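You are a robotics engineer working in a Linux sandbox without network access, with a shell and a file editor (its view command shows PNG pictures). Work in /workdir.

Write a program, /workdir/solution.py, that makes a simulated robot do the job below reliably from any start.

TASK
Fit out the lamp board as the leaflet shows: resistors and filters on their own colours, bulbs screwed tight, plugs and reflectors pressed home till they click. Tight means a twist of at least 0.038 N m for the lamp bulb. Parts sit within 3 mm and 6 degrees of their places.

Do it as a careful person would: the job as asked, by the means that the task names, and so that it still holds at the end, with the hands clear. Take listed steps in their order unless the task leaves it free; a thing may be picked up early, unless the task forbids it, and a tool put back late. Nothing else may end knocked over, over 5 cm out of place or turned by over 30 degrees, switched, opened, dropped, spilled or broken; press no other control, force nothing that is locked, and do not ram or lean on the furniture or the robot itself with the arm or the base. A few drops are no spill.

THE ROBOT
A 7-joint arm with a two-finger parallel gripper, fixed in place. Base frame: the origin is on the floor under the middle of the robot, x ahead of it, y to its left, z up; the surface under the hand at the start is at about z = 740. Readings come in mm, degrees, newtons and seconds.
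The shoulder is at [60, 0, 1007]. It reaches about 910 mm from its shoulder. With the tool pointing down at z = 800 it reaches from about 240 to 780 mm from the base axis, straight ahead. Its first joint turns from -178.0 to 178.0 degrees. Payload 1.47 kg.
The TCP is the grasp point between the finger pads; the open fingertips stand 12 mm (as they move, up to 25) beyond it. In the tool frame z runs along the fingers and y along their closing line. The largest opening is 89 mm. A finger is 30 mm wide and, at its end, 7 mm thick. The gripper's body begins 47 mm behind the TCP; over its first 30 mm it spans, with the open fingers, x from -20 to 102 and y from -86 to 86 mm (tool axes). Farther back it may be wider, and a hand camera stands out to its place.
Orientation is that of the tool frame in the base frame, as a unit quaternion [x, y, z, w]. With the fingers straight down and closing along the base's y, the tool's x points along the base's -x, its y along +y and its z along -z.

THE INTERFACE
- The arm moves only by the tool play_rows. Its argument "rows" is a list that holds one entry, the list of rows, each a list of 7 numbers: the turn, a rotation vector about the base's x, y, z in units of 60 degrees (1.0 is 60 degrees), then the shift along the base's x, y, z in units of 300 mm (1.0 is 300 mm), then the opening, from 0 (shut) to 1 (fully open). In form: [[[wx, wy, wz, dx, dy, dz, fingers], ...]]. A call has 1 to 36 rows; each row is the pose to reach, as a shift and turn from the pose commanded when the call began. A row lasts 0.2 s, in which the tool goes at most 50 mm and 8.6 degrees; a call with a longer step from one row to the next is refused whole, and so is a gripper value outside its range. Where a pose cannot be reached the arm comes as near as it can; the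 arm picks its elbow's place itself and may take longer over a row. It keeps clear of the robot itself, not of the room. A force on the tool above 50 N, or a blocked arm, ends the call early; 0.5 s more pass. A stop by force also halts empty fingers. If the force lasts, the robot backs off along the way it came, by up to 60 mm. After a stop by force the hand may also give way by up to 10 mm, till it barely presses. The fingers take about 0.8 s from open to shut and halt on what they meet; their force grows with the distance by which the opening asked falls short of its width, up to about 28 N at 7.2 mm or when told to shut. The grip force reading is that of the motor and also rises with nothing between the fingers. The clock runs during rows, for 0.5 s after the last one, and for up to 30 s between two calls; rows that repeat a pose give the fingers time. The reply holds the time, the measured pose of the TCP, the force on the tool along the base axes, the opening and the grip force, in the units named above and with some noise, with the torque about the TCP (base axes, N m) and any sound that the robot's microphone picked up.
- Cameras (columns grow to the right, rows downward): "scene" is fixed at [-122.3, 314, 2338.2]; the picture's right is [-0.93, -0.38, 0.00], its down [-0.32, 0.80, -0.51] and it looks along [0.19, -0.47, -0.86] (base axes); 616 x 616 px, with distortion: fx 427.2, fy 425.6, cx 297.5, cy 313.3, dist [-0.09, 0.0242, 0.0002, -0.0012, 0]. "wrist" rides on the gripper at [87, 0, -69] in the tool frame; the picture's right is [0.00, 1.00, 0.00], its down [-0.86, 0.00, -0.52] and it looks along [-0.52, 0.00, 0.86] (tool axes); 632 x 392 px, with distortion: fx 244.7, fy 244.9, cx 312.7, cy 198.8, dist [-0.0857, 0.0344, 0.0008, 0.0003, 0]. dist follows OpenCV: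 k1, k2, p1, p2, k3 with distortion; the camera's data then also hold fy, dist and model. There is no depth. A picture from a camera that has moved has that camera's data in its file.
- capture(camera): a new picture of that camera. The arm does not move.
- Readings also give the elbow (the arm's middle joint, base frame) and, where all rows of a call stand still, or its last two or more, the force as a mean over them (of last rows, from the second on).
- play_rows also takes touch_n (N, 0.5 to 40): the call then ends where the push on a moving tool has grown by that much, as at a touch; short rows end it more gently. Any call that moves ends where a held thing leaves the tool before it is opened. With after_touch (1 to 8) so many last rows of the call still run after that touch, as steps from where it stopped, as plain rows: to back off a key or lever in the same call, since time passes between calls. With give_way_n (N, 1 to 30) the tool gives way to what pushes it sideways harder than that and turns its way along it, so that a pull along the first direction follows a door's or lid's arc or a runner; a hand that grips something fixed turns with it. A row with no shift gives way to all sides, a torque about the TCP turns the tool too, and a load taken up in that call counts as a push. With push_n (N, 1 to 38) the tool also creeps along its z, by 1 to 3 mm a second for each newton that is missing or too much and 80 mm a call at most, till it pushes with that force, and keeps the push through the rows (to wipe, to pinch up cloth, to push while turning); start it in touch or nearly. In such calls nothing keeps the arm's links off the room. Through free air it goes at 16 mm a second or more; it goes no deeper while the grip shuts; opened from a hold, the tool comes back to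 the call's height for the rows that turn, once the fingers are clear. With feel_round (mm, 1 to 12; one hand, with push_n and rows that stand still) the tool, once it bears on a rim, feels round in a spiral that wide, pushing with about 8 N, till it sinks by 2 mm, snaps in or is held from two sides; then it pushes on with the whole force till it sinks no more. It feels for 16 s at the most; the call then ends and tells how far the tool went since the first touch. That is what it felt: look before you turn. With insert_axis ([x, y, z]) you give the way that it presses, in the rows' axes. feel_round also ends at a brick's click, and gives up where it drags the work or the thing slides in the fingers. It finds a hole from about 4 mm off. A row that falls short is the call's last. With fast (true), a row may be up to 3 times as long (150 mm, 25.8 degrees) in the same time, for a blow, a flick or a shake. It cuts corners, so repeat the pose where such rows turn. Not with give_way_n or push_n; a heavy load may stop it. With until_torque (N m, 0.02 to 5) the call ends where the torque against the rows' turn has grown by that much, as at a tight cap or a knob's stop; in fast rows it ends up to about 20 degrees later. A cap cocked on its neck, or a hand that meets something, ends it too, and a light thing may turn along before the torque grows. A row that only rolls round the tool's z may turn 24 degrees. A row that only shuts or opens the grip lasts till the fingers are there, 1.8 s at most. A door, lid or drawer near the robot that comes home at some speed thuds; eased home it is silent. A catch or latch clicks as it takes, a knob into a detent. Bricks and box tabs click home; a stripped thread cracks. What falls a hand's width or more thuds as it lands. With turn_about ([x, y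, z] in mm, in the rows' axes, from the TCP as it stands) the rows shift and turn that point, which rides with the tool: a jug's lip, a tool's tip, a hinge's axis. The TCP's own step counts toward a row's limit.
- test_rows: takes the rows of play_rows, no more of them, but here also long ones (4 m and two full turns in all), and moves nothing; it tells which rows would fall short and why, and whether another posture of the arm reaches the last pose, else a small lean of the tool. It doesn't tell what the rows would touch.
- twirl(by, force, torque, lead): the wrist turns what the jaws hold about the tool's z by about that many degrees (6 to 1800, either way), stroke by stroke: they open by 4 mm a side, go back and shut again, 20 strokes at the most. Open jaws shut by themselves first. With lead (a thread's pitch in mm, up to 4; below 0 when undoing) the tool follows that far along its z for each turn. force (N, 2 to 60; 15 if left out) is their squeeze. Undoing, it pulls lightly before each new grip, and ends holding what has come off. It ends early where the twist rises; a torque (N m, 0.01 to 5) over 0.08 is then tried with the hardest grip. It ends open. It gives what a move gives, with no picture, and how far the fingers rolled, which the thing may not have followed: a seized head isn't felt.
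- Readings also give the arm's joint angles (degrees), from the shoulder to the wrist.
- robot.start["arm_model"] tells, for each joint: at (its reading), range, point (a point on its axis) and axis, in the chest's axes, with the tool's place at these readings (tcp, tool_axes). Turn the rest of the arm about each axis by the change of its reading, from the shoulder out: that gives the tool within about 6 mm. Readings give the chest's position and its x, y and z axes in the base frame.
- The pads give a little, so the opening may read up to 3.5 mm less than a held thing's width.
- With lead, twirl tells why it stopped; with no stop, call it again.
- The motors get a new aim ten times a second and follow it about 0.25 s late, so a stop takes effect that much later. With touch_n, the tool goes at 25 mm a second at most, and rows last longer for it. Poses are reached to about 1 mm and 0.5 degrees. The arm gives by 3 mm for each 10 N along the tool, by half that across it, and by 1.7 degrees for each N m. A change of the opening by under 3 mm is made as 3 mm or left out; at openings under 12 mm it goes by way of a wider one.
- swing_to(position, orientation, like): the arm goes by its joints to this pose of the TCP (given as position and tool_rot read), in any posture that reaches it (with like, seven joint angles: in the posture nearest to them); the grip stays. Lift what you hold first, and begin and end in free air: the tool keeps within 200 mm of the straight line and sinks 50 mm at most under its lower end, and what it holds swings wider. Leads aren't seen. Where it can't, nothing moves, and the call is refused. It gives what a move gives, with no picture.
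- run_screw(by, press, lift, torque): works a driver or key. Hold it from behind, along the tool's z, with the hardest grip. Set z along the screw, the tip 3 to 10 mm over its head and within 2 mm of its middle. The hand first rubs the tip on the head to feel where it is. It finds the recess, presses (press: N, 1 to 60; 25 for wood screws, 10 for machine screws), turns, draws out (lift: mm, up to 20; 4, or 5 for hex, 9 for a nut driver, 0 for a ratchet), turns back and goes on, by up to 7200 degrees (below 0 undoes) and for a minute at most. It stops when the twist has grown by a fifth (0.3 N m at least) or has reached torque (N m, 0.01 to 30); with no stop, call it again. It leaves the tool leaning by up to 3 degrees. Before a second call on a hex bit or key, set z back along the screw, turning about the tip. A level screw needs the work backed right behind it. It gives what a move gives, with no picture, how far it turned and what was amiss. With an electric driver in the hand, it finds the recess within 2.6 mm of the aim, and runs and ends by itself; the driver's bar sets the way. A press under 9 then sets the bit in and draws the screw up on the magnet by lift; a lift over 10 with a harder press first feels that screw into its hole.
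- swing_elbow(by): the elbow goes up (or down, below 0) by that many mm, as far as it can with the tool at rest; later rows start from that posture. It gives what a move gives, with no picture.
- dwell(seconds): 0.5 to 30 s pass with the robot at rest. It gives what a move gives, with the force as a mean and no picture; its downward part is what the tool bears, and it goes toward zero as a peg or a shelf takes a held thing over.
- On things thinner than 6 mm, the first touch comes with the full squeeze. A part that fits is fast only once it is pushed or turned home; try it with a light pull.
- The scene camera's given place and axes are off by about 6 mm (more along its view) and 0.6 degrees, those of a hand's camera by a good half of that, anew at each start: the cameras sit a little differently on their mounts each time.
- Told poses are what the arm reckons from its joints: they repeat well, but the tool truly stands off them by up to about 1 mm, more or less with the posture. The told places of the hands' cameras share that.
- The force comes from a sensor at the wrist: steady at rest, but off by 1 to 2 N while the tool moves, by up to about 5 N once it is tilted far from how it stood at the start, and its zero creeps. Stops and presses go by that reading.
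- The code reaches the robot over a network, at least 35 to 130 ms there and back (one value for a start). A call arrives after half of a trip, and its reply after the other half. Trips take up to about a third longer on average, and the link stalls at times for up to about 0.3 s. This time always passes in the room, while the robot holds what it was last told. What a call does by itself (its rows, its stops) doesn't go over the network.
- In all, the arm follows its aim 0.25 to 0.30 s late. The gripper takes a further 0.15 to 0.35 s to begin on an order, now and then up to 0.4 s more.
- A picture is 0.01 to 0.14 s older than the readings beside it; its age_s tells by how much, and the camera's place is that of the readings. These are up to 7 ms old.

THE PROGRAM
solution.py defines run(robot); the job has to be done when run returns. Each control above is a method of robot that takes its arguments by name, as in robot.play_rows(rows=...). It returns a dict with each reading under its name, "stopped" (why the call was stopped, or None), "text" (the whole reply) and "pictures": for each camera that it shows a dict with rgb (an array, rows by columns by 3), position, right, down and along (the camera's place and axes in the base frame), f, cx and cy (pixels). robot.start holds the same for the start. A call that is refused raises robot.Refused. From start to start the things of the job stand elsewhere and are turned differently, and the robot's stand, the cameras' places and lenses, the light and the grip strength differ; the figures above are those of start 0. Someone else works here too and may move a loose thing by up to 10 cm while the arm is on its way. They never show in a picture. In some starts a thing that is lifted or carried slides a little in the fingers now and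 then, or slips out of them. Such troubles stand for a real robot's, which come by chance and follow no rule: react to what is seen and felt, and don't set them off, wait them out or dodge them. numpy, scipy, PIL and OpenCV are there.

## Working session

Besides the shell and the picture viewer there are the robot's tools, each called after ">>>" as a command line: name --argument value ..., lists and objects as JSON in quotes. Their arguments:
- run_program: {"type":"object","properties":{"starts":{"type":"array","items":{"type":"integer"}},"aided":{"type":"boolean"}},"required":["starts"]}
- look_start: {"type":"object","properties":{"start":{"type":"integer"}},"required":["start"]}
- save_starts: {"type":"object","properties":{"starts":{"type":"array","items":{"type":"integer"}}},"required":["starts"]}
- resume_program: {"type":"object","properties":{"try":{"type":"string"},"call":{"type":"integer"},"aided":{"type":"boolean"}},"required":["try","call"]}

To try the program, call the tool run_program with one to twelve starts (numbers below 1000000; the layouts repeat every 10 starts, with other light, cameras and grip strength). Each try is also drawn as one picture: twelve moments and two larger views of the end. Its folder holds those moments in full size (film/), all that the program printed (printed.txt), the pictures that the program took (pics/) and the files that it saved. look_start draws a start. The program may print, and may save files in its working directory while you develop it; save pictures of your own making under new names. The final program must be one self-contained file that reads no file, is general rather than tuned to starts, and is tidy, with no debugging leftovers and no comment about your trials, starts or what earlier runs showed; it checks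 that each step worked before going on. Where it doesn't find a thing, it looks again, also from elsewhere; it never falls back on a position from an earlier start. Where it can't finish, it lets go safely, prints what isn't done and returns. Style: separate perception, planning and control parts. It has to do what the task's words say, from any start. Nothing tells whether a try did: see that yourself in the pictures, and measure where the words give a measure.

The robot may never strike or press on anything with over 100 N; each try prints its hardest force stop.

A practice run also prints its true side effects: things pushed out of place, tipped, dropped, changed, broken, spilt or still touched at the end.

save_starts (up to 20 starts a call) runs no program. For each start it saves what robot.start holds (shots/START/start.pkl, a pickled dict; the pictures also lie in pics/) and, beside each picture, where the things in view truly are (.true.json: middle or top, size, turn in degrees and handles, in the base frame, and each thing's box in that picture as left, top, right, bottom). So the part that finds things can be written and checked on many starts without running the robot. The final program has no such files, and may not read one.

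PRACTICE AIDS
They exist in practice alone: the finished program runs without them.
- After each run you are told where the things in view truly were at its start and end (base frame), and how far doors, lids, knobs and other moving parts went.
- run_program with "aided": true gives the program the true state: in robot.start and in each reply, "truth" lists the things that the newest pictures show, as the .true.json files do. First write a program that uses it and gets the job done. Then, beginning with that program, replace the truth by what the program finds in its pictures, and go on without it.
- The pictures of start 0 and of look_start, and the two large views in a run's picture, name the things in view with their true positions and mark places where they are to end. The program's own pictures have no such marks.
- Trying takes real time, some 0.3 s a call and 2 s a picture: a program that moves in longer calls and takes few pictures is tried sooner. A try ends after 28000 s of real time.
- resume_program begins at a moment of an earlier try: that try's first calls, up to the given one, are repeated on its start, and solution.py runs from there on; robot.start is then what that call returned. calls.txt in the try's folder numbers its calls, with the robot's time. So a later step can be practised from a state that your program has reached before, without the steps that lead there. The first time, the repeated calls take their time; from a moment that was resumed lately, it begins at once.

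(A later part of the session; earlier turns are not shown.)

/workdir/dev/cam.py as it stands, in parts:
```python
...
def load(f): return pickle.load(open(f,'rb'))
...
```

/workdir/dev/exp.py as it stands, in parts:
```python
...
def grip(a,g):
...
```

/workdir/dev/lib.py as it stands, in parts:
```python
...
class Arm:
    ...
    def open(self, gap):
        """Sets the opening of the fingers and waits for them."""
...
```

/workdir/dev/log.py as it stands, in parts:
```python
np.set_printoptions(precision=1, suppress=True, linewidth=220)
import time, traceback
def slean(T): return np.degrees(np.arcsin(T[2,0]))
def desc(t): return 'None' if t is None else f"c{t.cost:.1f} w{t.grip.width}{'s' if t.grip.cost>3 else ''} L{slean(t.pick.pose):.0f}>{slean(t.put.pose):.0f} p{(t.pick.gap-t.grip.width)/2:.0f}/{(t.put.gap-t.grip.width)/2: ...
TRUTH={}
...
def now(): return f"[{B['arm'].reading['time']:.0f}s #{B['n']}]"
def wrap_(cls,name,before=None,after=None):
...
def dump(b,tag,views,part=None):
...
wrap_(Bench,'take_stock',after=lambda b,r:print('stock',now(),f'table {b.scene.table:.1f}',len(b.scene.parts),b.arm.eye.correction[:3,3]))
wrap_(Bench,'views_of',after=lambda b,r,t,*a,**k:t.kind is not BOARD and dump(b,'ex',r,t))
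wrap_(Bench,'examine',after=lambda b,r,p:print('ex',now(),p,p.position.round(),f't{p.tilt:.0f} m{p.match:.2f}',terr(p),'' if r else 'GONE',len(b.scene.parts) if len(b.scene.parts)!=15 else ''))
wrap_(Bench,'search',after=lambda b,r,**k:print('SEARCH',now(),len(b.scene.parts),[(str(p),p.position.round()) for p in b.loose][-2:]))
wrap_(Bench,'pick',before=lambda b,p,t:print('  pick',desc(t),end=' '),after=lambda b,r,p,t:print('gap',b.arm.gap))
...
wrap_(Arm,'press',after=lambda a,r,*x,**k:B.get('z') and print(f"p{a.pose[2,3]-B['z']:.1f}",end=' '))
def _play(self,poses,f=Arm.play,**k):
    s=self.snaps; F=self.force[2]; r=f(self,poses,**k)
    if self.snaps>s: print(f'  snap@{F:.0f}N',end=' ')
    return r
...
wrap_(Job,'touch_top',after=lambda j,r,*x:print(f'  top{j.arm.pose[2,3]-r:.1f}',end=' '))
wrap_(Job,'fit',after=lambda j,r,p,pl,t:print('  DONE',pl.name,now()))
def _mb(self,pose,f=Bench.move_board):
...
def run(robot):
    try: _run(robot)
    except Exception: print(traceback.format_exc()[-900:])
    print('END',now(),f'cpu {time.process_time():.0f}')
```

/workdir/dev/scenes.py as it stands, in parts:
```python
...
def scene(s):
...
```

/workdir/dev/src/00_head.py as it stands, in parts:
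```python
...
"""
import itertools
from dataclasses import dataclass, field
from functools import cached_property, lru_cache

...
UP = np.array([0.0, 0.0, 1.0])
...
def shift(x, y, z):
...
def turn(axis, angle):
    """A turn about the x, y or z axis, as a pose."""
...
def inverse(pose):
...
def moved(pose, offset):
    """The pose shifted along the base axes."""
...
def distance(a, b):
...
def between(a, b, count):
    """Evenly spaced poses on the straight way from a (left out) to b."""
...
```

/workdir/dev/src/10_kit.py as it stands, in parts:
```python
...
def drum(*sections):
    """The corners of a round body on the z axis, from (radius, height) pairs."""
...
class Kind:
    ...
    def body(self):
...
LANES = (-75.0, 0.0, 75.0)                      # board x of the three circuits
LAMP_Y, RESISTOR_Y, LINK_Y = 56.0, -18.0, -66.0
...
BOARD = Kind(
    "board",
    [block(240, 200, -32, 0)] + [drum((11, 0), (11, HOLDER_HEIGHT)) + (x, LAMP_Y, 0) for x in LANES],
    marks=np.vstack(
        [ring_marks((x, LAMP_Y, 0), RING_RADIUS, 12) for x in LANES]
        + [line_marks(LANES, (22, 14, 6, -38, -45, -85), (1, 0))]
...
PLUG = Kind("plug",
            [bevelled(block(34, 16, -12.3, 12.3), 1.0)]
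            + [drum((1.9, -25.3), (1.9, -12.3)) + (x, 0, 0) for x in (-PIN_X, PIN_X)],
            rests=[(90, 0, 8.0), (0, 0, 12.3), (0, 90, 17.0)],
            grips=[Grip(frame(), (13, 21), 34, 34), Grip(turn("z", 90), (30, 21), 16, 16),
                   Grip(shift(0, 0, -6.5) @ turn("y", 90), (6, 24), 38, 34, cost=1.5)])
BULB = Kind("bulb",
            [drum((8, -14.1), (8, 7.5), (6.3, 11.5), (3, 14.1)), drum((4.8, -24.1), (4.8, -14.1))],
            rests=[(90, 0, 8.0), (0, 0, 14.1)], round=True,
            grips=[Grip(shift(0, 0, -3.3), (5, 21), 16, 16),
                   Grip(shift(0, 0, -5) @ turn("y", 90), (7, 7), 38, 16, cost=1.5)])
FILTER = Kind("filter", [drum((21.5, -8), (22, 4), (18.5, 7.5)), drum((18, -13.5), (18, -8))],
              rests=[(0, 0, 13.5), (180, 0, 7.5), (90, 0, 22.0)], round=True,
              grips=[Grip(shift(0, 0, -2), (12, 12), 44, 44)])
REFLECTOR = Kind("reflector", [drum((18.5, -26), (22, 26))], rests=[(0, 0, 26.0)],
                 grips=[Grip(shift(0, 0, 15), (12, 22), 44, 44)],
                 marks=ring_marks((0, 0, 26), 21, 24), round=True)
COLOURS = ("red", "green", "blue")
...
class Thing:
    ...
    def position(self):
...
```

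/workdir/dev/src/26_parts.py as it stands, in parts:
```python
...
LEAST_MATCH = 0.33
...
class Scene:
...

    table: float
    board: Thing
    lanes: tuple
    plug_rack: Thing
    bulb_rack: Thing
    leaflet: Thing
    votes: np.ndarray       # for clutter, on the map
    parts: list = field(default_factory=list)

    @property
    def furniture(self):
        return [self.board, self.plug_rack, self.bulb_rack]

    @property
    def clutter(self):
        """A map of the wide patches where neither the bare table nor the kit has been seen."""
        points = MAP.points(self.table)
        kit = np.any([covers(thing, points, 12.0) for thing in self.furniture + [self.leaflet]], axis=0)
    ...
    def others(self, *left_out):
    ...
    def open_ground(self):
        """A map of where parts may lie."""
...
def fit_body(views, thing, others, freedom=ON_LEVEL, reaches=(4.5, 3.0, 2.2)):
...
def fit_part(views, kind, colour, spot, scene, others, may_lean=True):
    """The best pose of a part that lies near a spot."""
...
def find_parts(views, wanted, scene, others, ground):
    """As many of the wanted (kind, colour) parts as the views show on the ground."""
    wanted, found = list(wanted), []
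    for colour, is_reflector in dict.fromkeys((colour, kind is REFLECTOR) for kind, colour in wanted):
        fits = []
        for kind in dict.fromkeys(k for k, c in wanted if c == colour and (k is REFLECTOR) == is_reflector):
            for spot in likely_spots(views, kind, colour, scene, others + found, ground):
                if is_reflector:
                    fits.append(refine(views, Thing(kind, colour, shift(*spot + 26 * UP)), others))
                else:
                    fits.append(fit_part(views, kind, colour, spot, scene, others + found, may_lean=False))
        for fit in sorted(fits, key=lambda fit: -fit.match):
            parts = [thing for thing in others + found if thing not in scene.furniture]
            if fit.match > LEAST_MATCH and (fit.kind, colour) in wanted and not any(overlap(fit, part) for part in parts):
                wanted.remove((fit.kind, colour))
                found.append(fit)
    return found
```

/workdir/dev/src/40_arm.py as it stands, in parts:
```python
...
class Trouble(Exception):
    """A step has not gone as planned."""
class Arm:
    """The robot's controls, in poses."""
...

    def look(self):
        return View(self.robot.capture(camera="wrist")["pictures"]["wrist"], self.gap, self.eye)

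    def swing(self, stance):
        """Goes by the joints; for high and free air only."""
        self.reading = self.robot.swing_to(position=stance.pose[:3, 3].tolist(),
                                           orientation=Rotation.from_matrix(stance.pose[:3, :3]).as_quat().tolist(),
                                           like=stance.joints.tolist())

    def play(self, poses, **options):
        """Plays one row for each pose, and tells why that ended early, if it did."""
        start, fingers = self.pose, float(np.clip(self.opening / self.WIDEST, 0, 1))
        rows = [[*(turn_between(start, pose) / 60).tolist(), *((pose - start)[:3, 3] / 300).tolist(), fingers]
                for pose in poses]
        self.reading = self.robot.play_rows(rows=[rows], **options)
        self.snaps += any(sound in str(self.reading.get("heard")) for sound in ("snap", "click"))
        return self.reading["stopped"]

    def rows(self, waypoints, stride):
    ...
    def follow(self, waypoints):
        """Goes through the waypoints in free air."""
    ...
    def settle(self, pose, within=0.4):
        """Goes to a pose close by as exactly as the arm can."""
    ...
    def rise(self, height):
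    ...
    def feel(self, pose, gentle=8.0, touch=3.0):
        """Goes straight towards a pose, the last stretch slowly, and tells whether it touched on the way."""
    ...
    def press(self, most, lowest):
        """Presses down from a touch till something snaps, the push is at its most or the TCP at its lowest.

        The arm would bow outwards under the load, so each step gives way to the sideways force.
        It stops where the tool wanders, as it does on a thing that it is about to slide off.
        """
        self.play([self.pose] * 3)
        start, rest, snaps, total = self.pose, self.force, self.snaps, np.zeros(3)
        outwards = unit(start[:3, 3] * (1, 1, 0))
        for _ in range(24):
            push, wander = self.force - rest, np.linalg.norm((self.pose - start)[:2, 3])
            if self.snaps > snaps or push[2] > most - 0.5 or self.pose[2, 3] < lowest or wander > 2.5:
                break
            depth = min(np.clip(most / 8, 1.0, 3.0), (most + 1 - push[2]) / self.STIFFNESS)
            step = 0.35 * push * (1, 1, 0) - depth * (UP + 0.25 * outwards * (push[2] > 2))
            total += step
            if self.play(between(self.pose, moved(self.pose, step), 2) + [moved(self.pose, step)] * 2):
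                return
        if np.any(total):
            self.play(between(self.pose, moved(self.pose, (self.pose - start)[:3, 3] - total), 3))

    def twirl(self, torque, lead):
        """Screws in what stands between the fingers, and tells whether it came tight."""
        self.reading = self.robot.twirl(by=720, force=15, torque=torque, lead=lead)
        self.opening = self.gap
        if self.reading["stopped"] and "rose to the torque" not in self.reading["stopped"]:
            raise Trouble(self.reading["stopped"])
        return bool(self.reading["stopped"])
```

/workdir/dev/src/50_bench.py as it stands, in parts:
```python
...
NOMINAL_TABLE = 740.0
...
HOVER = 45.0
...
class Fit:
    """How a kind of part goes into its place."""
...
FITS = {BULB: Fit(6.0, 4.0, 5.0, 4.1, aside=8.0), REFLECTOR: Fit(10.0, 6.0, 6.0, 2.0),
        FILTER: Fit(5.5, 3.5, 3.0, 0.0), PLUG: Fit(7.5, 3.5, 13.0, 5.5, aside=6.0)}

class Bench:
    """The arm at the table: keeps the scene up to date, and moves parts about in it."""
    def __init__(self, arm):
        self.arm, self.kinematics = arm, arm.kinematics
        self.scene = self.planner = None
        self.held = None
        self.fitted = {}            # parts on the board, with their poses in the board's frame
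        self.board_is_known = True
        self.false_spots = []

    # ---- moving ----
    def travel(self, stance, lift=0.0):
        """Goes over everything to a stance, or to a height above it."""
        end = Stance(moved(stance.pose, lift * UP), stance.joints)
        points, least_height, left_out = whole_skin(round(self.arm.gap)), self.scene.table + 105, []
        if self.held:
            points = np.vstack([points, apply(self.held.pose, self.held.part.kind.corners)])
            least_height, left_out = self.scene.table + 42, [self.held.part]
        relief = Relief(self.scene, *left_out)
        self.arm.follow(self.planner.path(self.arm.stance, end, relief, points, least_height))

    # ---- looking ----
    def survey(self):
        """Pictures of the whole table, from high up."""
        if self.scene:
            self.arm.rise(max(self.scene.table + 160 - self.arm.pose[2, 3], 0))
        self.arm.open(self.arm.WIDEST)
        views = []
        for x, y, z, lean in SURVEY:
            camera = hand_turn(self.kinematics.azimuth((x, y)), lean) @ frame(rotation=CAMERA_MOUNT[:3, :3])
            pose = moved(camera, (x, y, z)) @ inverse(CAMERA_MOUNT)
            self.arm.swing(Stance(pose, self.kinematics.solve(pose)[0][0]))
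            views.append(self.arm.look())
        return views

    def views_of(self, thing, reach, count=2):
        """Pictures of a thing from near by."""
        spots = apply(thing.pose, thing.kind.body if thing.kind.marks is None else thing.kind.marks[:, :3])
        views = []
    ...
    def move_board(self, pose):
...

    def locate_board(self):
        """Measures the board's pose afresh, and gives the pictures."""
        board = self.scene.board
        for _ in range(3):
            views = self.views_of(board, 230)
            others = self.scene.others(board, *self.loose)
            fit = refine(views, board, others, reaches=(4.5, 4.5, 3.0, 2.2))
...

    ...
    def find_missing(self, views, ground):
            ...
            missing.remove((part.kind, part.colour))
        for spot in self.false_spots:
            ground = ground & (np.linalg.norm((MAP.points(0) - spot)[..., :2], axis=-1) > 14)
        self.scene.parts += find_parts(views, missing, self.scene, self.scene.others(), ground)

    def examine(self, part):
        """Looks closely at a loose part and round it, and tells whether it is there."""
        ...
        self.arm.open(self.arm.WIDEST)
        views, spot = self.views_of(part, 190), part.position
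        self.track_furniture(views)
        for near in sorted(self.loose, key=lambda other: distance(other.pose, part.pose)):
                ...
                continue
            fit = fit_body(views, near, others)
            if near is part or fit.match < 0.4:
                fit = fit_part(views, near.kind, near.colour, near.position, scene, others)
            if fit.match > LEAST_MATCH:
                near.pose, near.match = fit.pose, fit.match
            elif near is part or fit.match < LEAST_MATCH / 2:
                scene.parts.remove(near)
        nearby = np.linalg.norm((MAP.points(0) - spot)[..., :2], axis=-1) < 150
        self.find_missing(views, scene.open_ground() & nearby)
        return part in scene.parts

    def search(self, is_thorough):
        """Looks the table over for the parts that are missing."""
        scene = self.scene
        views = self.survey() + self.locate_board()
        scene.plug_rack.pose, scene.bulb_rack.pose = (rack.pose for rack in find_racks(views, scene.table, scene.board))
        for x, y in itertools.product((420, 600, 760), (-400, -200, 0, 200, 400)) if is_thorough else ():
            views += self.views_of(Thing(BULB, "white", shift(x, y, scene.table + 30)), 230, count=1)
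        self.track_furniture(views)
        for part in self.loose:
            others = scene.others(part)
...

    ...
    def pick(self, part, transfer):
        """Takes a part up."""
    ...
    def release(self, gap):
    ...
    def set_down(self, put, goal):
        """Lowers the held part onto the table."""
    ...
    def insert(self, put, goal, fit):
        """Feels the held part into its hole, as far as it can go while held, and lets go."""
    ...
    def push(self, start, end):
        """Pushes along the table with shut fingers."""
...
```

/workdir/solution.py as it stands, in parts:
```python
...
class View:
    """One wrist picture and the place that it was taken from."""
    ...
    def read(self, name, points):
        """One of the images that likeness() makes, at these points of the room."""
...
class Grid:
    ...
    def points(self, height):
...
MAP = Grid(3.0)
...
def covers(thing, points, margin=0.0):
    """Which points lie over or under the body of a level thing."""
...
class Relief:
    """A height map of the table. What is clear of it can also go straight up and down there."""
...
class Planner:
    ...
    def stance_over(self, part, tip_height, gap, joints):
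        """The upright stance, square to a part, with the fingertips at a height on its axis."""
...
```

View /workdir/runs/015_start1/film.png

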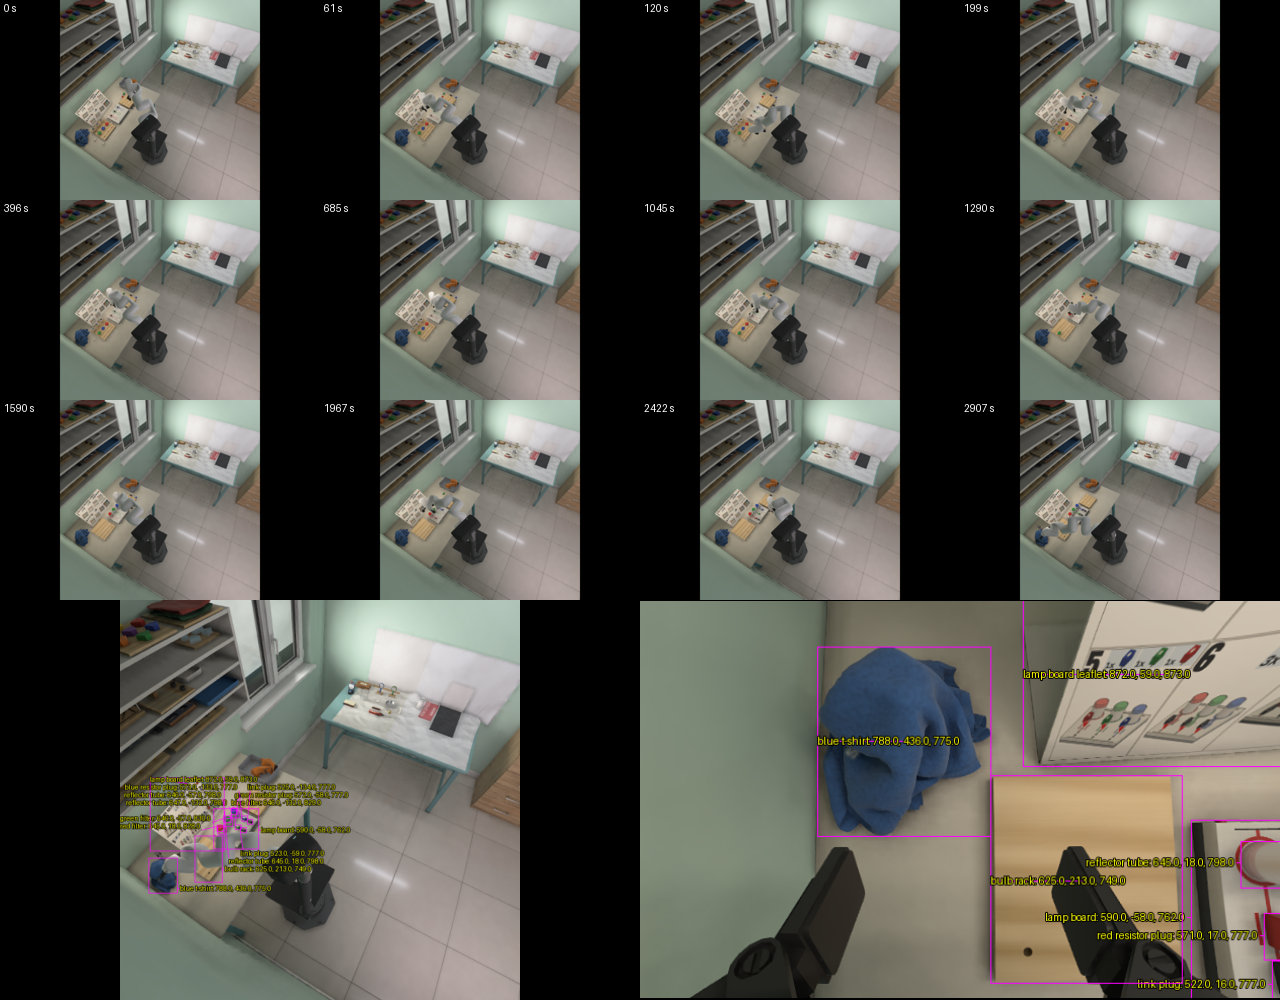

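```bash
cd /workdir; python - <<'E'
import pickle,glob
for s in (1,2,5):
    seen={}
    for f in sorted(glob.glob(f'runs/015_start{s}/d*_ex.pkl')):
        d=pickle.load(open(f,'rb'))
        for t in d['truth'] or []:
            if ('filter' in t['name'] and t['centre'][2]>800) or ('refl' in t['name'] and t['centre'][2]>790) or 'board'==t['name'][-5:]:
                seen[(t['name'],round(t['centre'][1]/30))]=(f[-12:-7],t['centre'],t.get('tilt'),t.get('size'))
    print(s)
    for k,v in sorted(seen.items(),key=lambda kv:kv[0][1]): print('  ',k[0],v)
E
grep -h "STOP" runs/014_start3/printed.txt | cut -c1-220; sed -n 990,1001p runs/015_start1/calls.txt | cut -c1-250; head -c 3300 runs/015_start2/printed.txt; echo ----; head -c 3000 runs/015_start5/printed.txt
```

```text
1
   reflector tube ('d1411', [647.0, -132.0, 798.0], 0, [44.0, 44.0, 52.0])
   blue filter ('d1411', [646.0, -132.0, 829.0], 0, [44.0, 44.0, 21.0])
   lamp board ('d1411', [590.0, -58.0, 762.0], 0, [240.0, 200.0, 44.0])
   reflector tube ('d1411', [646.0, -57.0, 798.0], 0, [44.0, 44.0, 52.0])
   green filter ('d1411', [646.0, -57.0, 830.0], 0, [44.0, 44.0, 21.0])
   reflector tube ('d1411', [645.0, 18.0, 798.0], 0, [44.0, 44.0, 52.0])
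   red filter ('d1411', [645.0, 18.0, 828.0], 0, [44.0, 44.0, 21.0])
2
   reflector tube ('d0890', [638.0, -26.0, 798.0], 0, [44.0, 44.0, 52.0])
   blue filter ('d0890', [639.0, -26.0, 828.0], 0, [44.0, 44.0, 21.0])
   lamp board ('d0890', [576.0, 44.0, 762.0], 0, [240.0, 200.0, 44.0])
   reflector tube ('d0890', [632.0, 49.0, 798.0], 0, [44.0, 44.0, 52.0])
   green filter ('d0890', [632.0, 48.0, 829.0], 0, [44.0, 44.0, 21.0])
   reflector tube ('d0890', [625.0, 123.0, 798.0], 0, [44.0, 44.0, 52.0])
   red filter ('d0890', [625.0, 123.0, 828.0], 0, [44.0, 44.0, 21.0])
5
   reflector tube ('d0920', [581.0, -172.0, 798.0], 0, [44.0, 44.0, 52.0])
   red filter ('d0920', [582.0, -172.0, 829.0], 0, [44.0, 44.0, 21.0])
   lamp board ('d0920', [640.0, -99.0, 762.0], 0, [240.0, 200.0, 44.0])
   reflector tube ('d0920', [584.0, -97.0, 798.0], 0, [44.0, 44.0, 52.0])
   green filter ('d0920', [585.0, -97.0, 828.0], 0, [44.0, 44.0, 21.0])
   reflector tube ('d0920', [586.0, -23.0, 798.0], 0, [44.0, 44.0, 52.0])
   blue filter ('d0920', [586.0, -23.0, 830.0], 0, [44.0, 44.0, 21.0])
990 2129.3 s play_rows
991 2130.3 s play_rows
992 2133.2 s play_rows
993 2134.4 s play_rows
994 2135.9 s play_rows
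995 2137.3 s play_rows
996 2138.7 s play_rows
997 2140.1 s play_rows
998 2141.3 s play_rows
999 2142.3 s play_rows
1000 2144.5 s play_rows
1001 2149.2 s play_rows
stock [57s #27] table 740.2 15 [-0.6 -0.4 -2. ]
ex [82s #32] white bulb [498. 438. 748.] t90 m0.80 true[-0.8  0.3 -0.2] t90  
  pick c2.4 w38 L-5>-5 p6/6 to[385. 180. 748.] gap 38.5
ex [125s #51] white bulb [392. 183. 748.] t90 m0.85 true[-0.2 -0.2 -0.2] t90  
  pick c4.1 w16 L40>-50 p6/6 to[631.  49. 802.] gap 15.7
  held true[0.  0.2 0.9] t0 -0.4 -4.1 p-5.1 
  twirl 720.0 False  twirl 361.0 True  top-0.1   DONE bulb of the green lamp [291s #101]
ex [316s #112] white bulb [546. 454. 748.] t90 m0.81 true[ 0.1  1.1 -0.2] t90  
  pick c5.1 w16 L40>-50 p4/6 to[638. -26. 802.] gap 15.7
  held true[-0.6  0.7 -1.5] t1 1.1 -3.6 p-3.6 
  twirl 720.0 False  twirl 310.0 True  top-0.1   DONE bulb of the blue lamp [489s #162]
ex [511s #172] white bulb [792. 344. 748.] t90 m0.74 true[ 0.1  0.4 -0.2] t90  
  pick c9.1 w33s L25>25 p4/6 to[385. 180. 748.] gap 15.0
ex [555s #193] white bulb [382. 176. 748.] t90 m0.85 true[ 0.   1.  -0.2] t90  
  pick c4.1 w16 L40>-50 p6/6 to[625. 123. 802.] gap 15.0
  held true[-0.3 -0.7 -0.3] t1 0.2 -2.6 p-4.3 
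  twirl 720.0 False  twirl 343.0 True  top-0.1   DONE bulb of the red lamp [729s #245]
ex [754s #256] white reflector [705. 240. 785.] t0 m0.75 true[-0.3  0.8 -0.2] t0  
  pick c0.1 w44 L0>0 p6/6 to[632.  48. 800.] gap 43.8
  held true[ 0.5  0.6 -0.5] t0 -3.1 p-10.1 
  top1.5   snap@20N   DONE reflector of the green lamp [836s #301]
ex [850s #307] white reflector [705. 312. 785.] t0 m0.80 true[-0.4  1.1 -0.2] t0  
  pick c0.2 w44 L-10>-10 p6/6 to[625. 123. 800.] gap 43.8
  held true[ 0.7  0.7 -0.3] t0 -3.3 p-10.2 
  top1.5   snap@13N   DONE reflector of the red lamp [929s #350]
ex [940s #355] white reflector [705. 384. 785.] t0 m0.65 true[-0.3  0.9 -0.2] t0  
  pick c0.4 w44 L-20>-20 p6/6 to[638. -27. 800.] gap 44.1
  held true[ 0.1  0.  -0.1] t0 -10.3 p-10.3 
  top1.3   snap@13N   DONE reflector of the blue lamp [1022s #395]
ex [1036s #401] red filter [620. 240. 773.] t0 m0.94 true[-0.5  0.8 -0.7] t0  
  pick c1.4 w44 L0>0 p6/6 to[625. 123. 832.] gap 44.1
  held true[-0.3 -0.6 -0.2] t0 -6.1 p-6.1 
  top-1.2   DONE red filter [1094s #433]
ex [1107s #439] blue filter [620. 312. 773.] t0 m0.93 true[-0.2  0.7 -0.7] t0  
  pick c1.4 w44 L0>-0 p6/6 to[639. -27. 832.] gap 43.8
  held true[ 0.2 -0.1 -0.7] t0 -1.9 p-2.0 -5.3 p-4.7 
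  top-1.2   DONE blue filter [1186s #482]
ex [1200s #488] green filter [621. 384. 773.] t0 m0.93 true[-0.5  0.9 -0.7] t0  
  pick c1.4 w44 L0>-0 p6/6 to[632.  48. 832.] gap 44.1
  held true[-0.1  0.3 -0.2] t0 -4.7 p-4.6 
  top-0.1   DONE green filter [1271s #524]
ex [1284s #530] red plug [ 645. -198.  774.] t0 m0.82 true[-0.   1.2  0. ] t0  
  pick c1.7 w16 L0>0 p6/6 to[552. 116. 790.] gap 16.1
  held true[ 0.5 -0.1 -0.5] t0 0.0 -1.7 p-7.6 
  top5.5   snap@19N   DONE red resistor [1371s #582]
ex [1384s #587] blue plug [ 583. -317.  748.] t90 m0.69 true[ 0.7  1.8 -0.2] t90  
  pick c3.9 w34 L-5>-5 p2/6 to[ 385. -180.  748.] gap 33.9
ex [1420s #604] blue plug [ 386. -180.  748.] t90 m0.80 true[ 0.2  0.7 -0.2] t90  
  pick c4.2 w34 L-25>65 p6/6 to[565. -34. 790.] gap 33.9
  held true[ 0.3 -0.3 -1. ] t1 0.8 -2.2 p-7.5 
  top5.4    STOP play_rows stopped in row 4: the force on the tool passed its limit at 50 N (the readings are from after the stop); the commanded pose is now the measured one [1504s #6----
stock [62s #27] table 740.5 15 [-0.6  2.1 -0.1]
ex [88s #32] white bulb [487. 263. 748.] t90 m0.77 true[ 1.1  0.1 -0.5] t90  
  pick c2.5 w38 L0>0 p6/6 to[385. 180. 748.] gap 38.5
ex [129s #49] white bulb [392. 183. 748.] t90 m0.87 true[ 0.3 -0.3 -0.5] t90  
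  pick c4.1 w16 L40>-50 p6/6 to[588. -23. 803.] gap 15.5
  held true[ 0.2  0.3 -1.7] t2 0.9 -3.7 p-3.7 
  twirl 720.0 False  twirl 356.0 True  top0.3   DONE bulb of the blue lamp [301s #100]
ex [327s #111] white bulb [547. 290. 748.] t90 m0.71 true[ 0.5  0.2 -0.5] t90  
  pick c2.3 w38 L-5>-5 p6/6 to[385. 180. 748.] gap 38.5
ex [364s #127] white bulb [376. 178. 748.] t90 m0.86 true[ 0.8 -0.  -0.5] t90  
  pick c4.1 w16 L35>-55 p6/6 to[584. -98. 803.] gap 15.2
  held true[ 0.1  0.8 -1.5] t1 1.0 -4.0 p-4.1 
  twirl 720.0 False  twirl 333.0 True  top0.1   DONE bulb of the green lamp [535s #170]
ex [563s #181] white bulb [749. 195. 768.] t90 m0.48 true[ 18.5 -37.3 -19.5] t90 GONE 
ex [577s #185] white bulb [773. 158. 748.] t90 m0.58 true[ 0.6  1.4 -0.5] t90  
  pick c7.2 w39s L-5>-5 p3/6 to[385.  60. 748.] gap 38.5
ex [624s #204] white bulb [392.  62. 748.] t90 m0.87 true[ 0.9  0.  -0.5] t90  
  pick c4.2 w16 L40>-50 p6/6 to[ 581. -173.  803.] gap 15.5
  held true[ 0.   0.9 -1. ] t2 0.8 -4.1 p-4.2 
  twirl 720.0 False  twirl 333.0 True  top0.1   DONE bulb of the red lamp [813s #257]
ex [837s #268] white reflector [704.  90. 786.] t0 m0.71 true[ 0.8  0.8 -0.5] t0  
  pick c0.1 w44 L0>0 p6/6 to[586. -23. 800.] gap 44.0
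  held true[-0.5 -0.1 -0.8] t0 -10.7 p-10.7 
  top1.5   snap@10N   DONE reflector of the blue lamp [905s #302]
ex [918s #308] white reflector [704. 162. 786.] t0 m0.73 true[ 0.5  1.1 -0.5] t0  
  pick c0.1 w44 L0>0 p6/6 to[ 581. -173.  800.] gap 43.7
  held true[-0.4  1.  -0.7] t1 -10.3 p-10.3 
  top1.7   snap@21N   DONE reflector of the red lamp [992s #345]
ex [1006s #350] white reflector [705. 234. 786.] t0 m0.66 true[ 0.4  0.9 -0.5] t0  
  pick c0.1 w44 L0>-0 p6/6 to[583. -98. 800.] gap 44.0
  held true[-0.8  1.  -0.5] t0 -10.3 p-10.3 
  top1.5   snap@20N   DONE reflector of the green lamp [1090s #392]
ex [1103s #398] red filter [620.  90. 773.] t0 m0.93 true[ 0.4  0.6 -1. ] t0  
  pick c1.4 w44 L0>0 p6/6 to[ 581. -173.  832.] gap 44.0
  held true[ 0.4  0.7 -0.6] t0 -2.0 p-1.7 -3.6 p-3.9 
  top0.3   DONE red filter [1184s #441]
ex [1199s #447] blue filter [620. 162. 773.] t0 m0.89 true[ 0.3  1.1 -1. ] t0  
  pick c1.4 w44 L-10>-10 p6/6 to[586. -23. 832.] gap 43.7
  held true[ 0.2  0.7 -0.7] t0 -3.8 p-3.9 
  top1.2   DONE blue filter [1262s #480]
ex [1275s #486] green filter [620. 234. 773.] t0 m0.93 true[ 0.4  0.6 -1. ] t0  
  pick c1.4 w44 L-10>-10 p6/6 to[583. -98. 832.] gap 44.0
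  held true[ 1.2  1.2 -0.2] t0 -2.5 p-5.5 
  top-1.3   DONE green filter [1336s #516]
ex [1350s #522] blue plug [ 656. -279.  775.] t0 m0.77 true[ 0.3  1.  -0.3] t0  
  pick c1.7 w16 L0>0 p6/6 to[660. -25. 790.] gap 15.9
  held true[0.1 0.5 0.1] t0 -0.0 -3.1 p-7.7 
  top5.8   snap@20N   DONE blue resist
```

```bash
cd /workdir/dev && cp -r src src_v1 && python - <<'E'
import re
def sub(f,a,b,c=1):
    p=f'src/{f}'; s=open(p).read(); assert s.count(a)>=1,(f,a); open(p,'w').write(s.replace(a,b) if c==0 else s.replace(a,b,c))
sub('10_kit.py','[drum((21.5, -8), (22, 4), (18.5, 7.5)), drum((18, -13.5), (18, -8))]','[drum((21.5, -6.8), (22, 4), (18.5, 7.5)), drum((18, -13.5), (18, -6.8))]')
# doubts
sub('26_parts.py','''    parts: list = field(default_factory=list)
''','''    parts: list = field(default_factory=list)
    doubts: list = field(default_factory=list)      # spots where a closer look showed nothing
''')
sub('26_parts.py','''        for fit in sorted(fits, key=lambda fit: -fit.match):
            parts =''','''        for fit in fits:
            fit.match -= 0.12 * sum(np.linalg.norm(fit.position - spot) < 15 for spot in scene.doubts)
        for fit in sorted(fits, key=lambda fit: -fit.match):
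            parts =''')
# arm
sub('40_arm.py','''    def look(self):
        return View(self.robot.capture(camera="wrist")["pictures"]["wrist"], self.gap, self.eye)
''','''    def call(self, control, **arguments):
        """Works one of the robot's controls, and tells why it ended early, if it did."""
        try:
            self.reading = control(**arguments)
        except self.robot.Refused as refusal:
            raise Trouble(str(refusal)) from refusal
        self.snaps += any(sound in str(self.reading.get("heard")) for sound in ("snap", "click"))
        return self.reading["stopped"]

    def look(self):
        return View(self.robot.capture(camera="wrist")["pictures"]["wrist"], self.gap, self.eye)
''')
sub('40_arm.py','''        self.reading = self.robot.swing_to(position=stance.pose[:3, 3].tolist(),
                                           orientation=Rotation.from_matrix(stance.pose[:3, :3]).as_quat().tolist(),
                                           like=stance.joints.tolist())
''','''        stopped = self.call(self.robot.swing_to, position=stance.pose[:3, 3].tolist(),
                            orientation=Rotation.from_matrix(stance.pose[:3, :3]).as_quat().tolist(),
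                            like=stance.joints.tolist())
        if stopped:
            raise Trouble(stopped)

    def raise_elbow(self):
        """Brings an elbow that has drifted aside back up, where the plans have it."""
        if abs(self.stance.joints[2]) > 15:
            self.call(self.robot.swing_elbow, by=150)
''')
sub('40_arm.py','''        self.reading = self.robot.play_rows(rows=[rows], **options)
        self.snaps += any(sound in str(self.reading.get("heard")) for sound in ("snap", "click"))
        return self.reading["stopped"]
''','''        return self.call(self.robot.play_rows, rows=[rows], **options)
''')
sub('40_arm.py','''        self.reading = self.robot.twirl(by=720, force=15, torque=torque, lead=lead)
        self.opening = self.gap
        if self.reading["stopped"] and "rose to the torque" not in self.reading["stopped"]:
            raise Trouble(self.reading["stopped"])
        return bool(self.reading["stopped"])''','''        stopped = self.call(self.robot.twirl, by=720, force=15, torque=torque, lead=lead)
        self.opening = self.gap
        if stopped and "rose to the torque" not in stopped:
            raise Trouble(stopped)
        return bool(stopped)''')
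# bench
sub('50_bench.py','FILTER: Fit(5.5, 3.5, 3.0, 0.0)','FILTER: Fit(6.8, 3.5, 7.0, 0.0)')
sub('50_bench.py','''        self.board_is_known = True
        self.false_spots = []
''','''        self.board_is_known = True
''')
sub('50_bench.py','''        for spot in self.false_spots:
            ground = ground & (np.linalg.norm((MAP.points(0) - spot)[..., :2], axis=-1) > 14)
''','')
sub('50_bench.py','''        relief = Relief(self.scene, *left_out)
        self.arm.follow(''','''        relief = Relief(self.scene, *left_out)
        self.arm.raise_elbow()
        self.arm.follow(''')
sub('50_bench.py','''            views.append(self.arm.look())
        return views

    def read_scene''','''            views.append(self.arm.look())
        if not views:
            raise Trouble(f"the {thing} cannot be looked at")
        return views

    def read_scene''')
sub('50_bench.py','''        views, spot = self.views_of(part, 190), part.position
''','''        views, spot, count = self.views_of(part, 190), part.position, len(scene.parts)
''')
sub('50_bench.py','''            fit = fit_body(views, near, others)
            if near is part or fit.match < 0.4:
                fit = fit_part(views, near.kind, near.colour, near.position, scene, others)
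''','''            fit = fit_body(views, near, others)
            is_perched = near.tilt < 1 and covers(scene.board, near.position) and fit.match > 0.4
            if (near is part or fit.match < 0.4) and not is_perched:
                fit = fit_part(views, near.kind, near.colour, near.position, scene, others)
''')
sub('50_bench.py','''                scene.parts.remove(near)
        nearby = np.linalg.norm((MAP.points(0) - spot)[..., :2], axis=-1) < 150
        self.find_missing(views, scene.open_ground() & nearby)
''','''                scene.parts.remove(near)
                scene.doubts.append(near.position)
        nearby = np.linalg.norm((MAP.points(0) - spot)[..., :2], axis=-1) < 150
        self.find_missing(views, scene.open_ground() & nearby)
        if len(scene.parts) < count:
            self.search(is_thorough=False)
''')
sub('50_bench.py','''        views = self.survey() + self.locate_board()
''','''        views = self.survey() + self.locate_board(count=3)
''')
sub('50_bench.py','''    def locate_board(self):''','''    def locate_board(self, count=2):''')
sub('50_bench.py','''            views = self.views_of(board, 230)''','''            views = self.views_of(board, 230, count)''')
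sub('50_bench.py','''        for x, y in itertools.product((420, 600, 760), (-400, -200, 0, 200, 400)) if is_thorough else ():
            views += self.views_of(Thing(BULB, "white", shift(x, y, scene.table + 30)), 230, count=1)
''','''        for x, y in itertools.product((420, 600, 760), (-400, -200, 0, 200, 400)) if is_thorough else ():
            with suppress(Trouble):
                views += self.views_of(Thing(BULB, "white", shift(x, y, scene.table + 30)), 230, count=1)
''')
sub('00_head.py','import itertools\n','import itertools\nfrom contextlib import suppress\n')
open('src/50_bench.py','a').write('''
    def withdraw(self):
        """Ends with an empty hand, high and clear of everything."""
        with suppress(Trouble):
            self.recover()
        with suppress(Trouble):
            if self.held:
                self.arm.feel(moved(self.arm.pose, -150 * UP))
                self.release(self.arm.gap + 12)
            self.arm.rise(max(NOMINAL_TABLE + 230 - self.arm.pose[2, 3], 0))
''')
E
cat > src/60_job.py <<'E'


# ======================================================================================
# The job: its steps
# ======================================================================================

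TIGHT, THREAD_PITCH = 0.06, 1.8     # N m, with a margin over what the task asks; mm a turn
HARDEST_PRESS, SEATING_PRESS = 42.0, 12.0
TRIES = 10                          # moves that one step may spend for each of its places


@dataclass(eq=False)
class Place:
    """Where on the board a part belongs."""

    name: str
    kind: Kind
    colour: str
    pose: np.ndarray        # the part's, in the board's frame
    under: "Place" = None   # what has to be fitted before it can be
    part: Thing = None      # the part that is home in it
    fastenings: int = 0     # how often the part now standing in it has been pressed or turned

    def takes(self, part):
        return part.kind is self.kind and part.colour == self.colour

    def holds(self, part, board):
        """Whether a part stands in this place, home or not."""
        offset = inverse(board.pose @ self.pose) @ part.pose
        return (np.linalg.norm(offset[:2, 3]) < 3.5 and -4 < offset[2, 3] < 11 and part.tilt < 8
                and (self.kind.round or abs(offset[1, 0]) < 0.15))


def leaflet_steps(lanes):
    """The places of each of the leaflet's steps."""
    steps = [[], [], [], [], []]
    for x, lane in zip(LANES, lanes):
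        bulb = Place(f"bulb of the {lane} lamp", BULB, "white", shift(x, LAMP_Y, 26))
        reflector = Place(f"reflector of the {lane} lamp", REFLECTOR, "white", shift(x, LAMP_Y, 26), bulb)
        places = (bulb, reflector, Place(f"{lane} filter", FILTER, lane, shift(x, LAMP_Y, 58.8), reflector),
                  Place(f"{lane} resistor", PLUG, lane, shift(x, RESISTOR_Y, 12.3) @ turn("z", 90)),
                  Place(f"link of the {lane} lamp", PLUG, "black", shift(x, LINK_Y, 12.3) @ turn("z", 90)))
        for step, place in zip(steps, places):
            step.append(place)
    return steps


class Job:
    def __init__(self, bench):
        self.bench, self.arm = bench, bench.arm
        self.steps = leaflet_steps(COLOURS)
        self.setbacks = {}      # for each loose part, how often it has not come on

    @property
    def board(self):
        return self.bench.scene.board

    @property
    def undone(self):
        return [place for step in self.steps for place in step if not place.part]

    def work(self):
        if not any(self.attempt(self.bench.take_stock) for _ in range(3)):
            return
        self.steps = leaflet_steps(self.bench.scene.lanes)
        for _ in range(3):
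            for step in self.steps:
                self.do_step(step)
            self.attempt(self.inspect)
            if not self.undone:
                return

    def attempt(self, action, *arguments):
        """Does something, and tells whether it went through. If not, frees the hand."""
        try:
            action(*arguments)
            return True
        except Trouble as trouble:
            self.recover(trouble)
            return False

    def recover(self, trouble):
        for _ in range(3):
            try:
                return self.bench.recover()
            except Trouble as more:
                trouble = more
        raise trouble

    def do_step(self, step):
        bench, searches = self.bench, 0
        for _ in range(TRIES * len(step)):
            places = [place for place in step if not place.part and (not place.under or place.under.part)]
            parts = [part for part in bench.loose if any(place.takes(part) for place in places)]
            if not places or (not parts and searches == 3):
                return
            if not parts:
                searches += 1
                self.attempt(bench.search, searches > 1)
                continue
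            part = min(parts, key=self.awkwardness)
            if not self.attempt(self.advance, part, [place for place in places if place.takes(part)]):
                self.setbacks[part] = self.setbacks.get(part, 0) + 1
                self.attempt(bench.check_on, part)

    def awkwardness(self, part):
        """Parts on the board go first, then near and free ones, as that makes room for the others."""
        crowd = sum(distance(other.pose, part.pose) < 60 for other in self.bench.loose)
        return (np.linalg.norm(part.position[:2]) + 40 * crowd + 150 * self.setbacks.get(part, 0)
                - 900 * covers(self.board, part.position))

    def advance(self, part, places):
        """Makes the one move that brings a part nearest to being fitted."""
        bench, planner = self.bench, self.bench.planner
        if not bench.board_is_known:
            bench.locate_board()
        if not bench.examine(part):
            return
        for place in places:
            if place.holds(part, self.board) and place.fastenings < 3:
                return self.fasten(part, place)
        fit, grips = FITS[part.kind], [grip for grip in part.kind.grips if not grip.cost]
        goals = [(self.board.pose @ shift(0, 0, fit.rest) @ place.pose, 0.0) for place in places]
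        is_in_open = part.position[0] < 420
        transfer = (part.tilt < 1 or part.match > 0.5 or is_in_open) and planner.transfer(
            part, goals, grips, dearest=12.0 if is_in_open or part.tilt < 1 else 6.0)
        if transfer:
            place = places[int(np.argmin([distance(goal, transfer.goal) for goal, _ in goals]))]
            bench.pick(part, transfer)
            snaps, place.fastenings = self.arm.snaps, 0
            bench.insert(transfer.put, transfer.goal, fit)
            return self.fasten(part, place, has_clicked=self.arm.snaps > snaps)
        if part.kind is PLUG and is_in_open and part.tilt > 1:
            seats = [(moved(seat, fit.rest * UP), 0.0) for seat in bench.scene.seats()
                     if all(distance(seat, other.pose) > 25 for other in bench.scene.parts)]
            transfer = planner.transfer(part, seats, grips)
        if transfer:
            bench.pick(part, transfer)
            bench.insert(transfer.put, transfer.goal, fit)
        else:
            self.fetch(part)

    def fetch(self, part):
        """Brings a part into the open, or else makes room round it."""
        bench, planner = self.bench, self.bench.planner
        transfer = planner.fetch(part, dearest=11.0)
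        neighbours = sorted((other for other in bench.loose if distance(other.pose, part.pose) < 120),
                            key=lambda other: distance(other.pose, part.pose))
        for other in neighbours[1:] if not transfer else ():
            if planner.fetch(part, dearest=11.0, ignored=[other]) and planner.fetch(other, dearest=11.0):
                transfer = bench.examine(other) and planner.fetch(other)
                part = other
                break
        if transfer:
            bench.pick(part, transfer)
            return bench.set_down(transfer.put, transfer.goal)
        cost, start, end = min((planner.push(other) for other in neighbours
                                if other.kind in (PLUG, BULB) and distance(other.pose, part.pose) < 50 or other is part),
                               key=lambda push: push[0])
        if not np.isfinite(cost):
            raise Trouble(f"the {part} cannot be reached")
        bench.push(start, end)
        part.pose = moved(part.pose, (end.pose - start.pose)[:3, 3])

    # ---- fastening ----

    def fasten(self, part, place, has_clicked=False):
        """Makes a part fast that stands in its place."""
        bench = self.bench
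        bench.fitted[part] = inverse(self.board.pose) @ part.pose
        place.fastenings += 1
        try:
            self.arm.open(self.arm.WIDEST)
            bench.locate_board()
            if part.kind is BULB:
                self.screw(part, place)
            elif part.kind is FILTER:
                self.seat(part, place)
            elif not has_clicked:
                self.press_home(part, place)
        except Trouble:
            del bench.fitted[part]
            raise
        bench.fitted[part], place.part = place.pose, part
        bench.move_board(self.board.pose)

    def reach_over(self, part, tip_height, gap):
        """Brings the fingers over a fitted part, and gives the tool's pose with their tips at that height."""
        stance = self.bench.planner.stance_over(part, tip_height, gap, self.arm.stance.joints)
        if not stance:
            raise Trouble(f"there is no room over the {part}")
        self.arm.open(gap)
        self.bench.travel(stance, lift=30)
        self.arm.settle(moved(stance.pose, 30 * UP))
        return stance.pose

    def touch_top(self, part, place, gap):
        """Sets the fingertips on a part, and gives the height that the TCP would have if it were home."""
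        pose = self.reach_over(part, part.kind.body[:, 2].max(), gap)
        home = pose[2, 3] + (self.board.pose @ place.pose - part.pose)[2, 3]
        touched = self.arm.feel(moved(pose, (home - 5 - pose[2, 3]) * UP), gentle=pose[2, 3] - home + 10)
        if not touched or not -2.5 < self.arm.pose[2, 3] - home < FITS[part.kind].rest + 4.5:
            raise Trouble(f"the {part} does not stand in its place")
        return home

    def screw(self, part, place):
        arm = self.arm
        if arm.feel(self.reach_over(part, -5.0, 28)):
            raise Trouble("the fingers met the bulb")
        is_tight = any(arm.twirl(TIGHT, THREAD_PITCH) for _ in range(3))
        arm.open(30)
        arm.rise(HOVER)
        self.bench.board_is_known = False
        home = self.touch_top(part, place, 0)
        if not is_tight or arm.pose[2, 3] > home + 2:
            raise Trouble("the bulb did not screw home")
        arm.rise(HOVER)

    def seat(self, part, place):
        home = self.touch_top(part, place, 0)
        lowest = self.arm.press(SEATING_PRESS, home - 2)
        if lowest > home + 1.0:
            lowest = self.arm.press(2 * SEATING_PRESS, home - 2)
        if lowest > home + 2.0:
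            raise Trouble(f"the {part} does not sit on its reflector")
        self.arm.rise(HOVER)

    def press_home(self, part, place):
        """Presses till the click. On a later try, a part that is as deep as it goes needs none."""
        arm, snaps = self.arm, self.arm.snaps
        home = self.touch_top(part, place, 24 if part.kind is REFLECTOR else 0)
        lowest = arm.press(HARDEST_PRESS, home - 2)
        if arm.snaps == snaps and (place.fastenings < 3 or lowest > home + 0.8):
            raise Trouble(f"the {part} did not click home")
        arm.rise(HOVER)

    # ---- checking ----

    def inspect(self):
        """Looks the board over, and reopens each place whose part should show in it and does not."""
        bench = self.bench

        def shows(place, views):
            fit = fit_body(views, place.part, bench.scene.others(place.part))
            return fit.match > LEAST_MATCH and place.holds(fit, self.board)

        self.arm.open(self.arm.WIDEST)
        views = bench.locate_board(count=4)
        for place in itertools.chain(*self.steps):
            if place.part and place.kind in (FILTER, PLUG) and not shows(place, views):
                if not shows(place, bench.views_of(place.part, 170, count=3)):
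                    del bench.fitted[place.part]
                    place.part, place.fastenings = None, 0


def run(robot):
    job = Job(Bench(Arm(robot)))
    try:
        job.work()
    except Trouble as trouble:
        print("Stopped:", trouble)
    job.bench.withdraw()
    for place in job.undone:
        print("Not done:", place.name)
E
python - <<'E'
def sub(f,a,b):
    p=f'/workdir/dev/{f}'; s=open(p).read(); assert s.count(a)==1,(f,a,s.count(a)); open(p,'w').write(s.replace(a,b))
sub('src/40_arm.py','''        It stops where the tool wanders, as it does on a thing that it is about to slide off.
''','''        It stops where the tool wanders, as it does on a thing that it is about to slide off.
        Then it eases off, and gives the lowest height that the TCP had.
''')
sub('src/40_arm.py','''[moved(self.pose, step)] * 2):
                return
        if np.any(total):
            self.play(between(self.pose, moved(self.pose, (self.pose - start)[:3, 3] - total), 3))
''','''[moved(self.pose, step)] * 2):
                return self.pose[2, 3]
        reached = self.pose
        if np.any(total):
            self.play(between(reached, moved(reached, (reached - start)[:3, 3] - total), 3))
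        return reached[2, 3]
''')
sub('src/50_bench.py','''    def search(self, is_thorough):''','''    def check_on(self, part):
        """Finds out what has become of a part."""
        self.arm.open(self.arm.WIDEST)
        self.locate_board()
        if part in self.loose:
            self.examine(part)

    def search(self, is_thorough):''')
sub('log.py','''import time, traceback
''','''import time, traceback, builtins
_LOG=open('log.txt','w')
_print=builtins.print
def print(*a,**k):
    _print(*a,**k,file=_LOG); _LOG.flush()
    if a and str(a[0]).startswith(('END','Not done','Stopped','Traceback')): _print(*a,**k)
''')
sub('log.py',"wrap_(Bench,'views_of',after=lambda b,r,t,*a,**k:t.kind is not BOARD and dump(b,'ex',r,t))","wrap_(Bench,'views_of',after=lambda b,r,t,*a,**k:t in b.scene.parts+[b.scene.board] and dump(b,'ex' if t.kind is not BOARD else 'bd',r,t))\nwrap_(Bench,'survey',after=lambda b,r:b.scene and dump(b,'sv',r))")
sub('log.py',"after=lambda b,r,**k:print('SEARCH'","after=lambda b,r,*a,**k:print('SEARCH'")
sub('log.py',"wrap_(Job,'fit',after=lambda j,r,p,pl,t:print('  DONE',pl.name,now()))","wrap_(Job,'fasten',after=lambda j,r,p,pl,*a,**k:print('  DONE',pl.name,now()))\nwrap_(Job,'inspect',after=lambda j,r:print('INSPECT',now(),[p.name for p in j.undone],[(t['name'],t['centre'][2],t.get('tilt')) for t in TRUTH.get('now',[]) if t.get('tilt') or 'filter' in t['name']]))")
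sub('log.py',"def _play(self,poses,f=Arm.play,**k):",'''def _re(self,f=Arm.raise_elbow):
    j=self.stance.joints[2]; T=self.pose; f(self)
    if abs(j)>15: print(f'(J3 {j:.0f}>{self.stance.joints[2]:.0f} d{distance(T,self.pose):.1f})',end=' ')
Arm.raise_elbow=_re
def _play(self,poses,f=Arm.play,**k):''')
sub('log.py',"print(traceback.format_exc()[-900:])","print('Traceback',traceback.format_exc()[-1500:])")
E
python build.py log.py && python -m pyflakes ../solution.py 2>/dev/null | head; python -c "import ast;ast.parse(open('/workdir/solution.py').read())"; df -h /workdir | tail -1
```

```text
/dev/vda        252G  2.3G   79G   3% /
```

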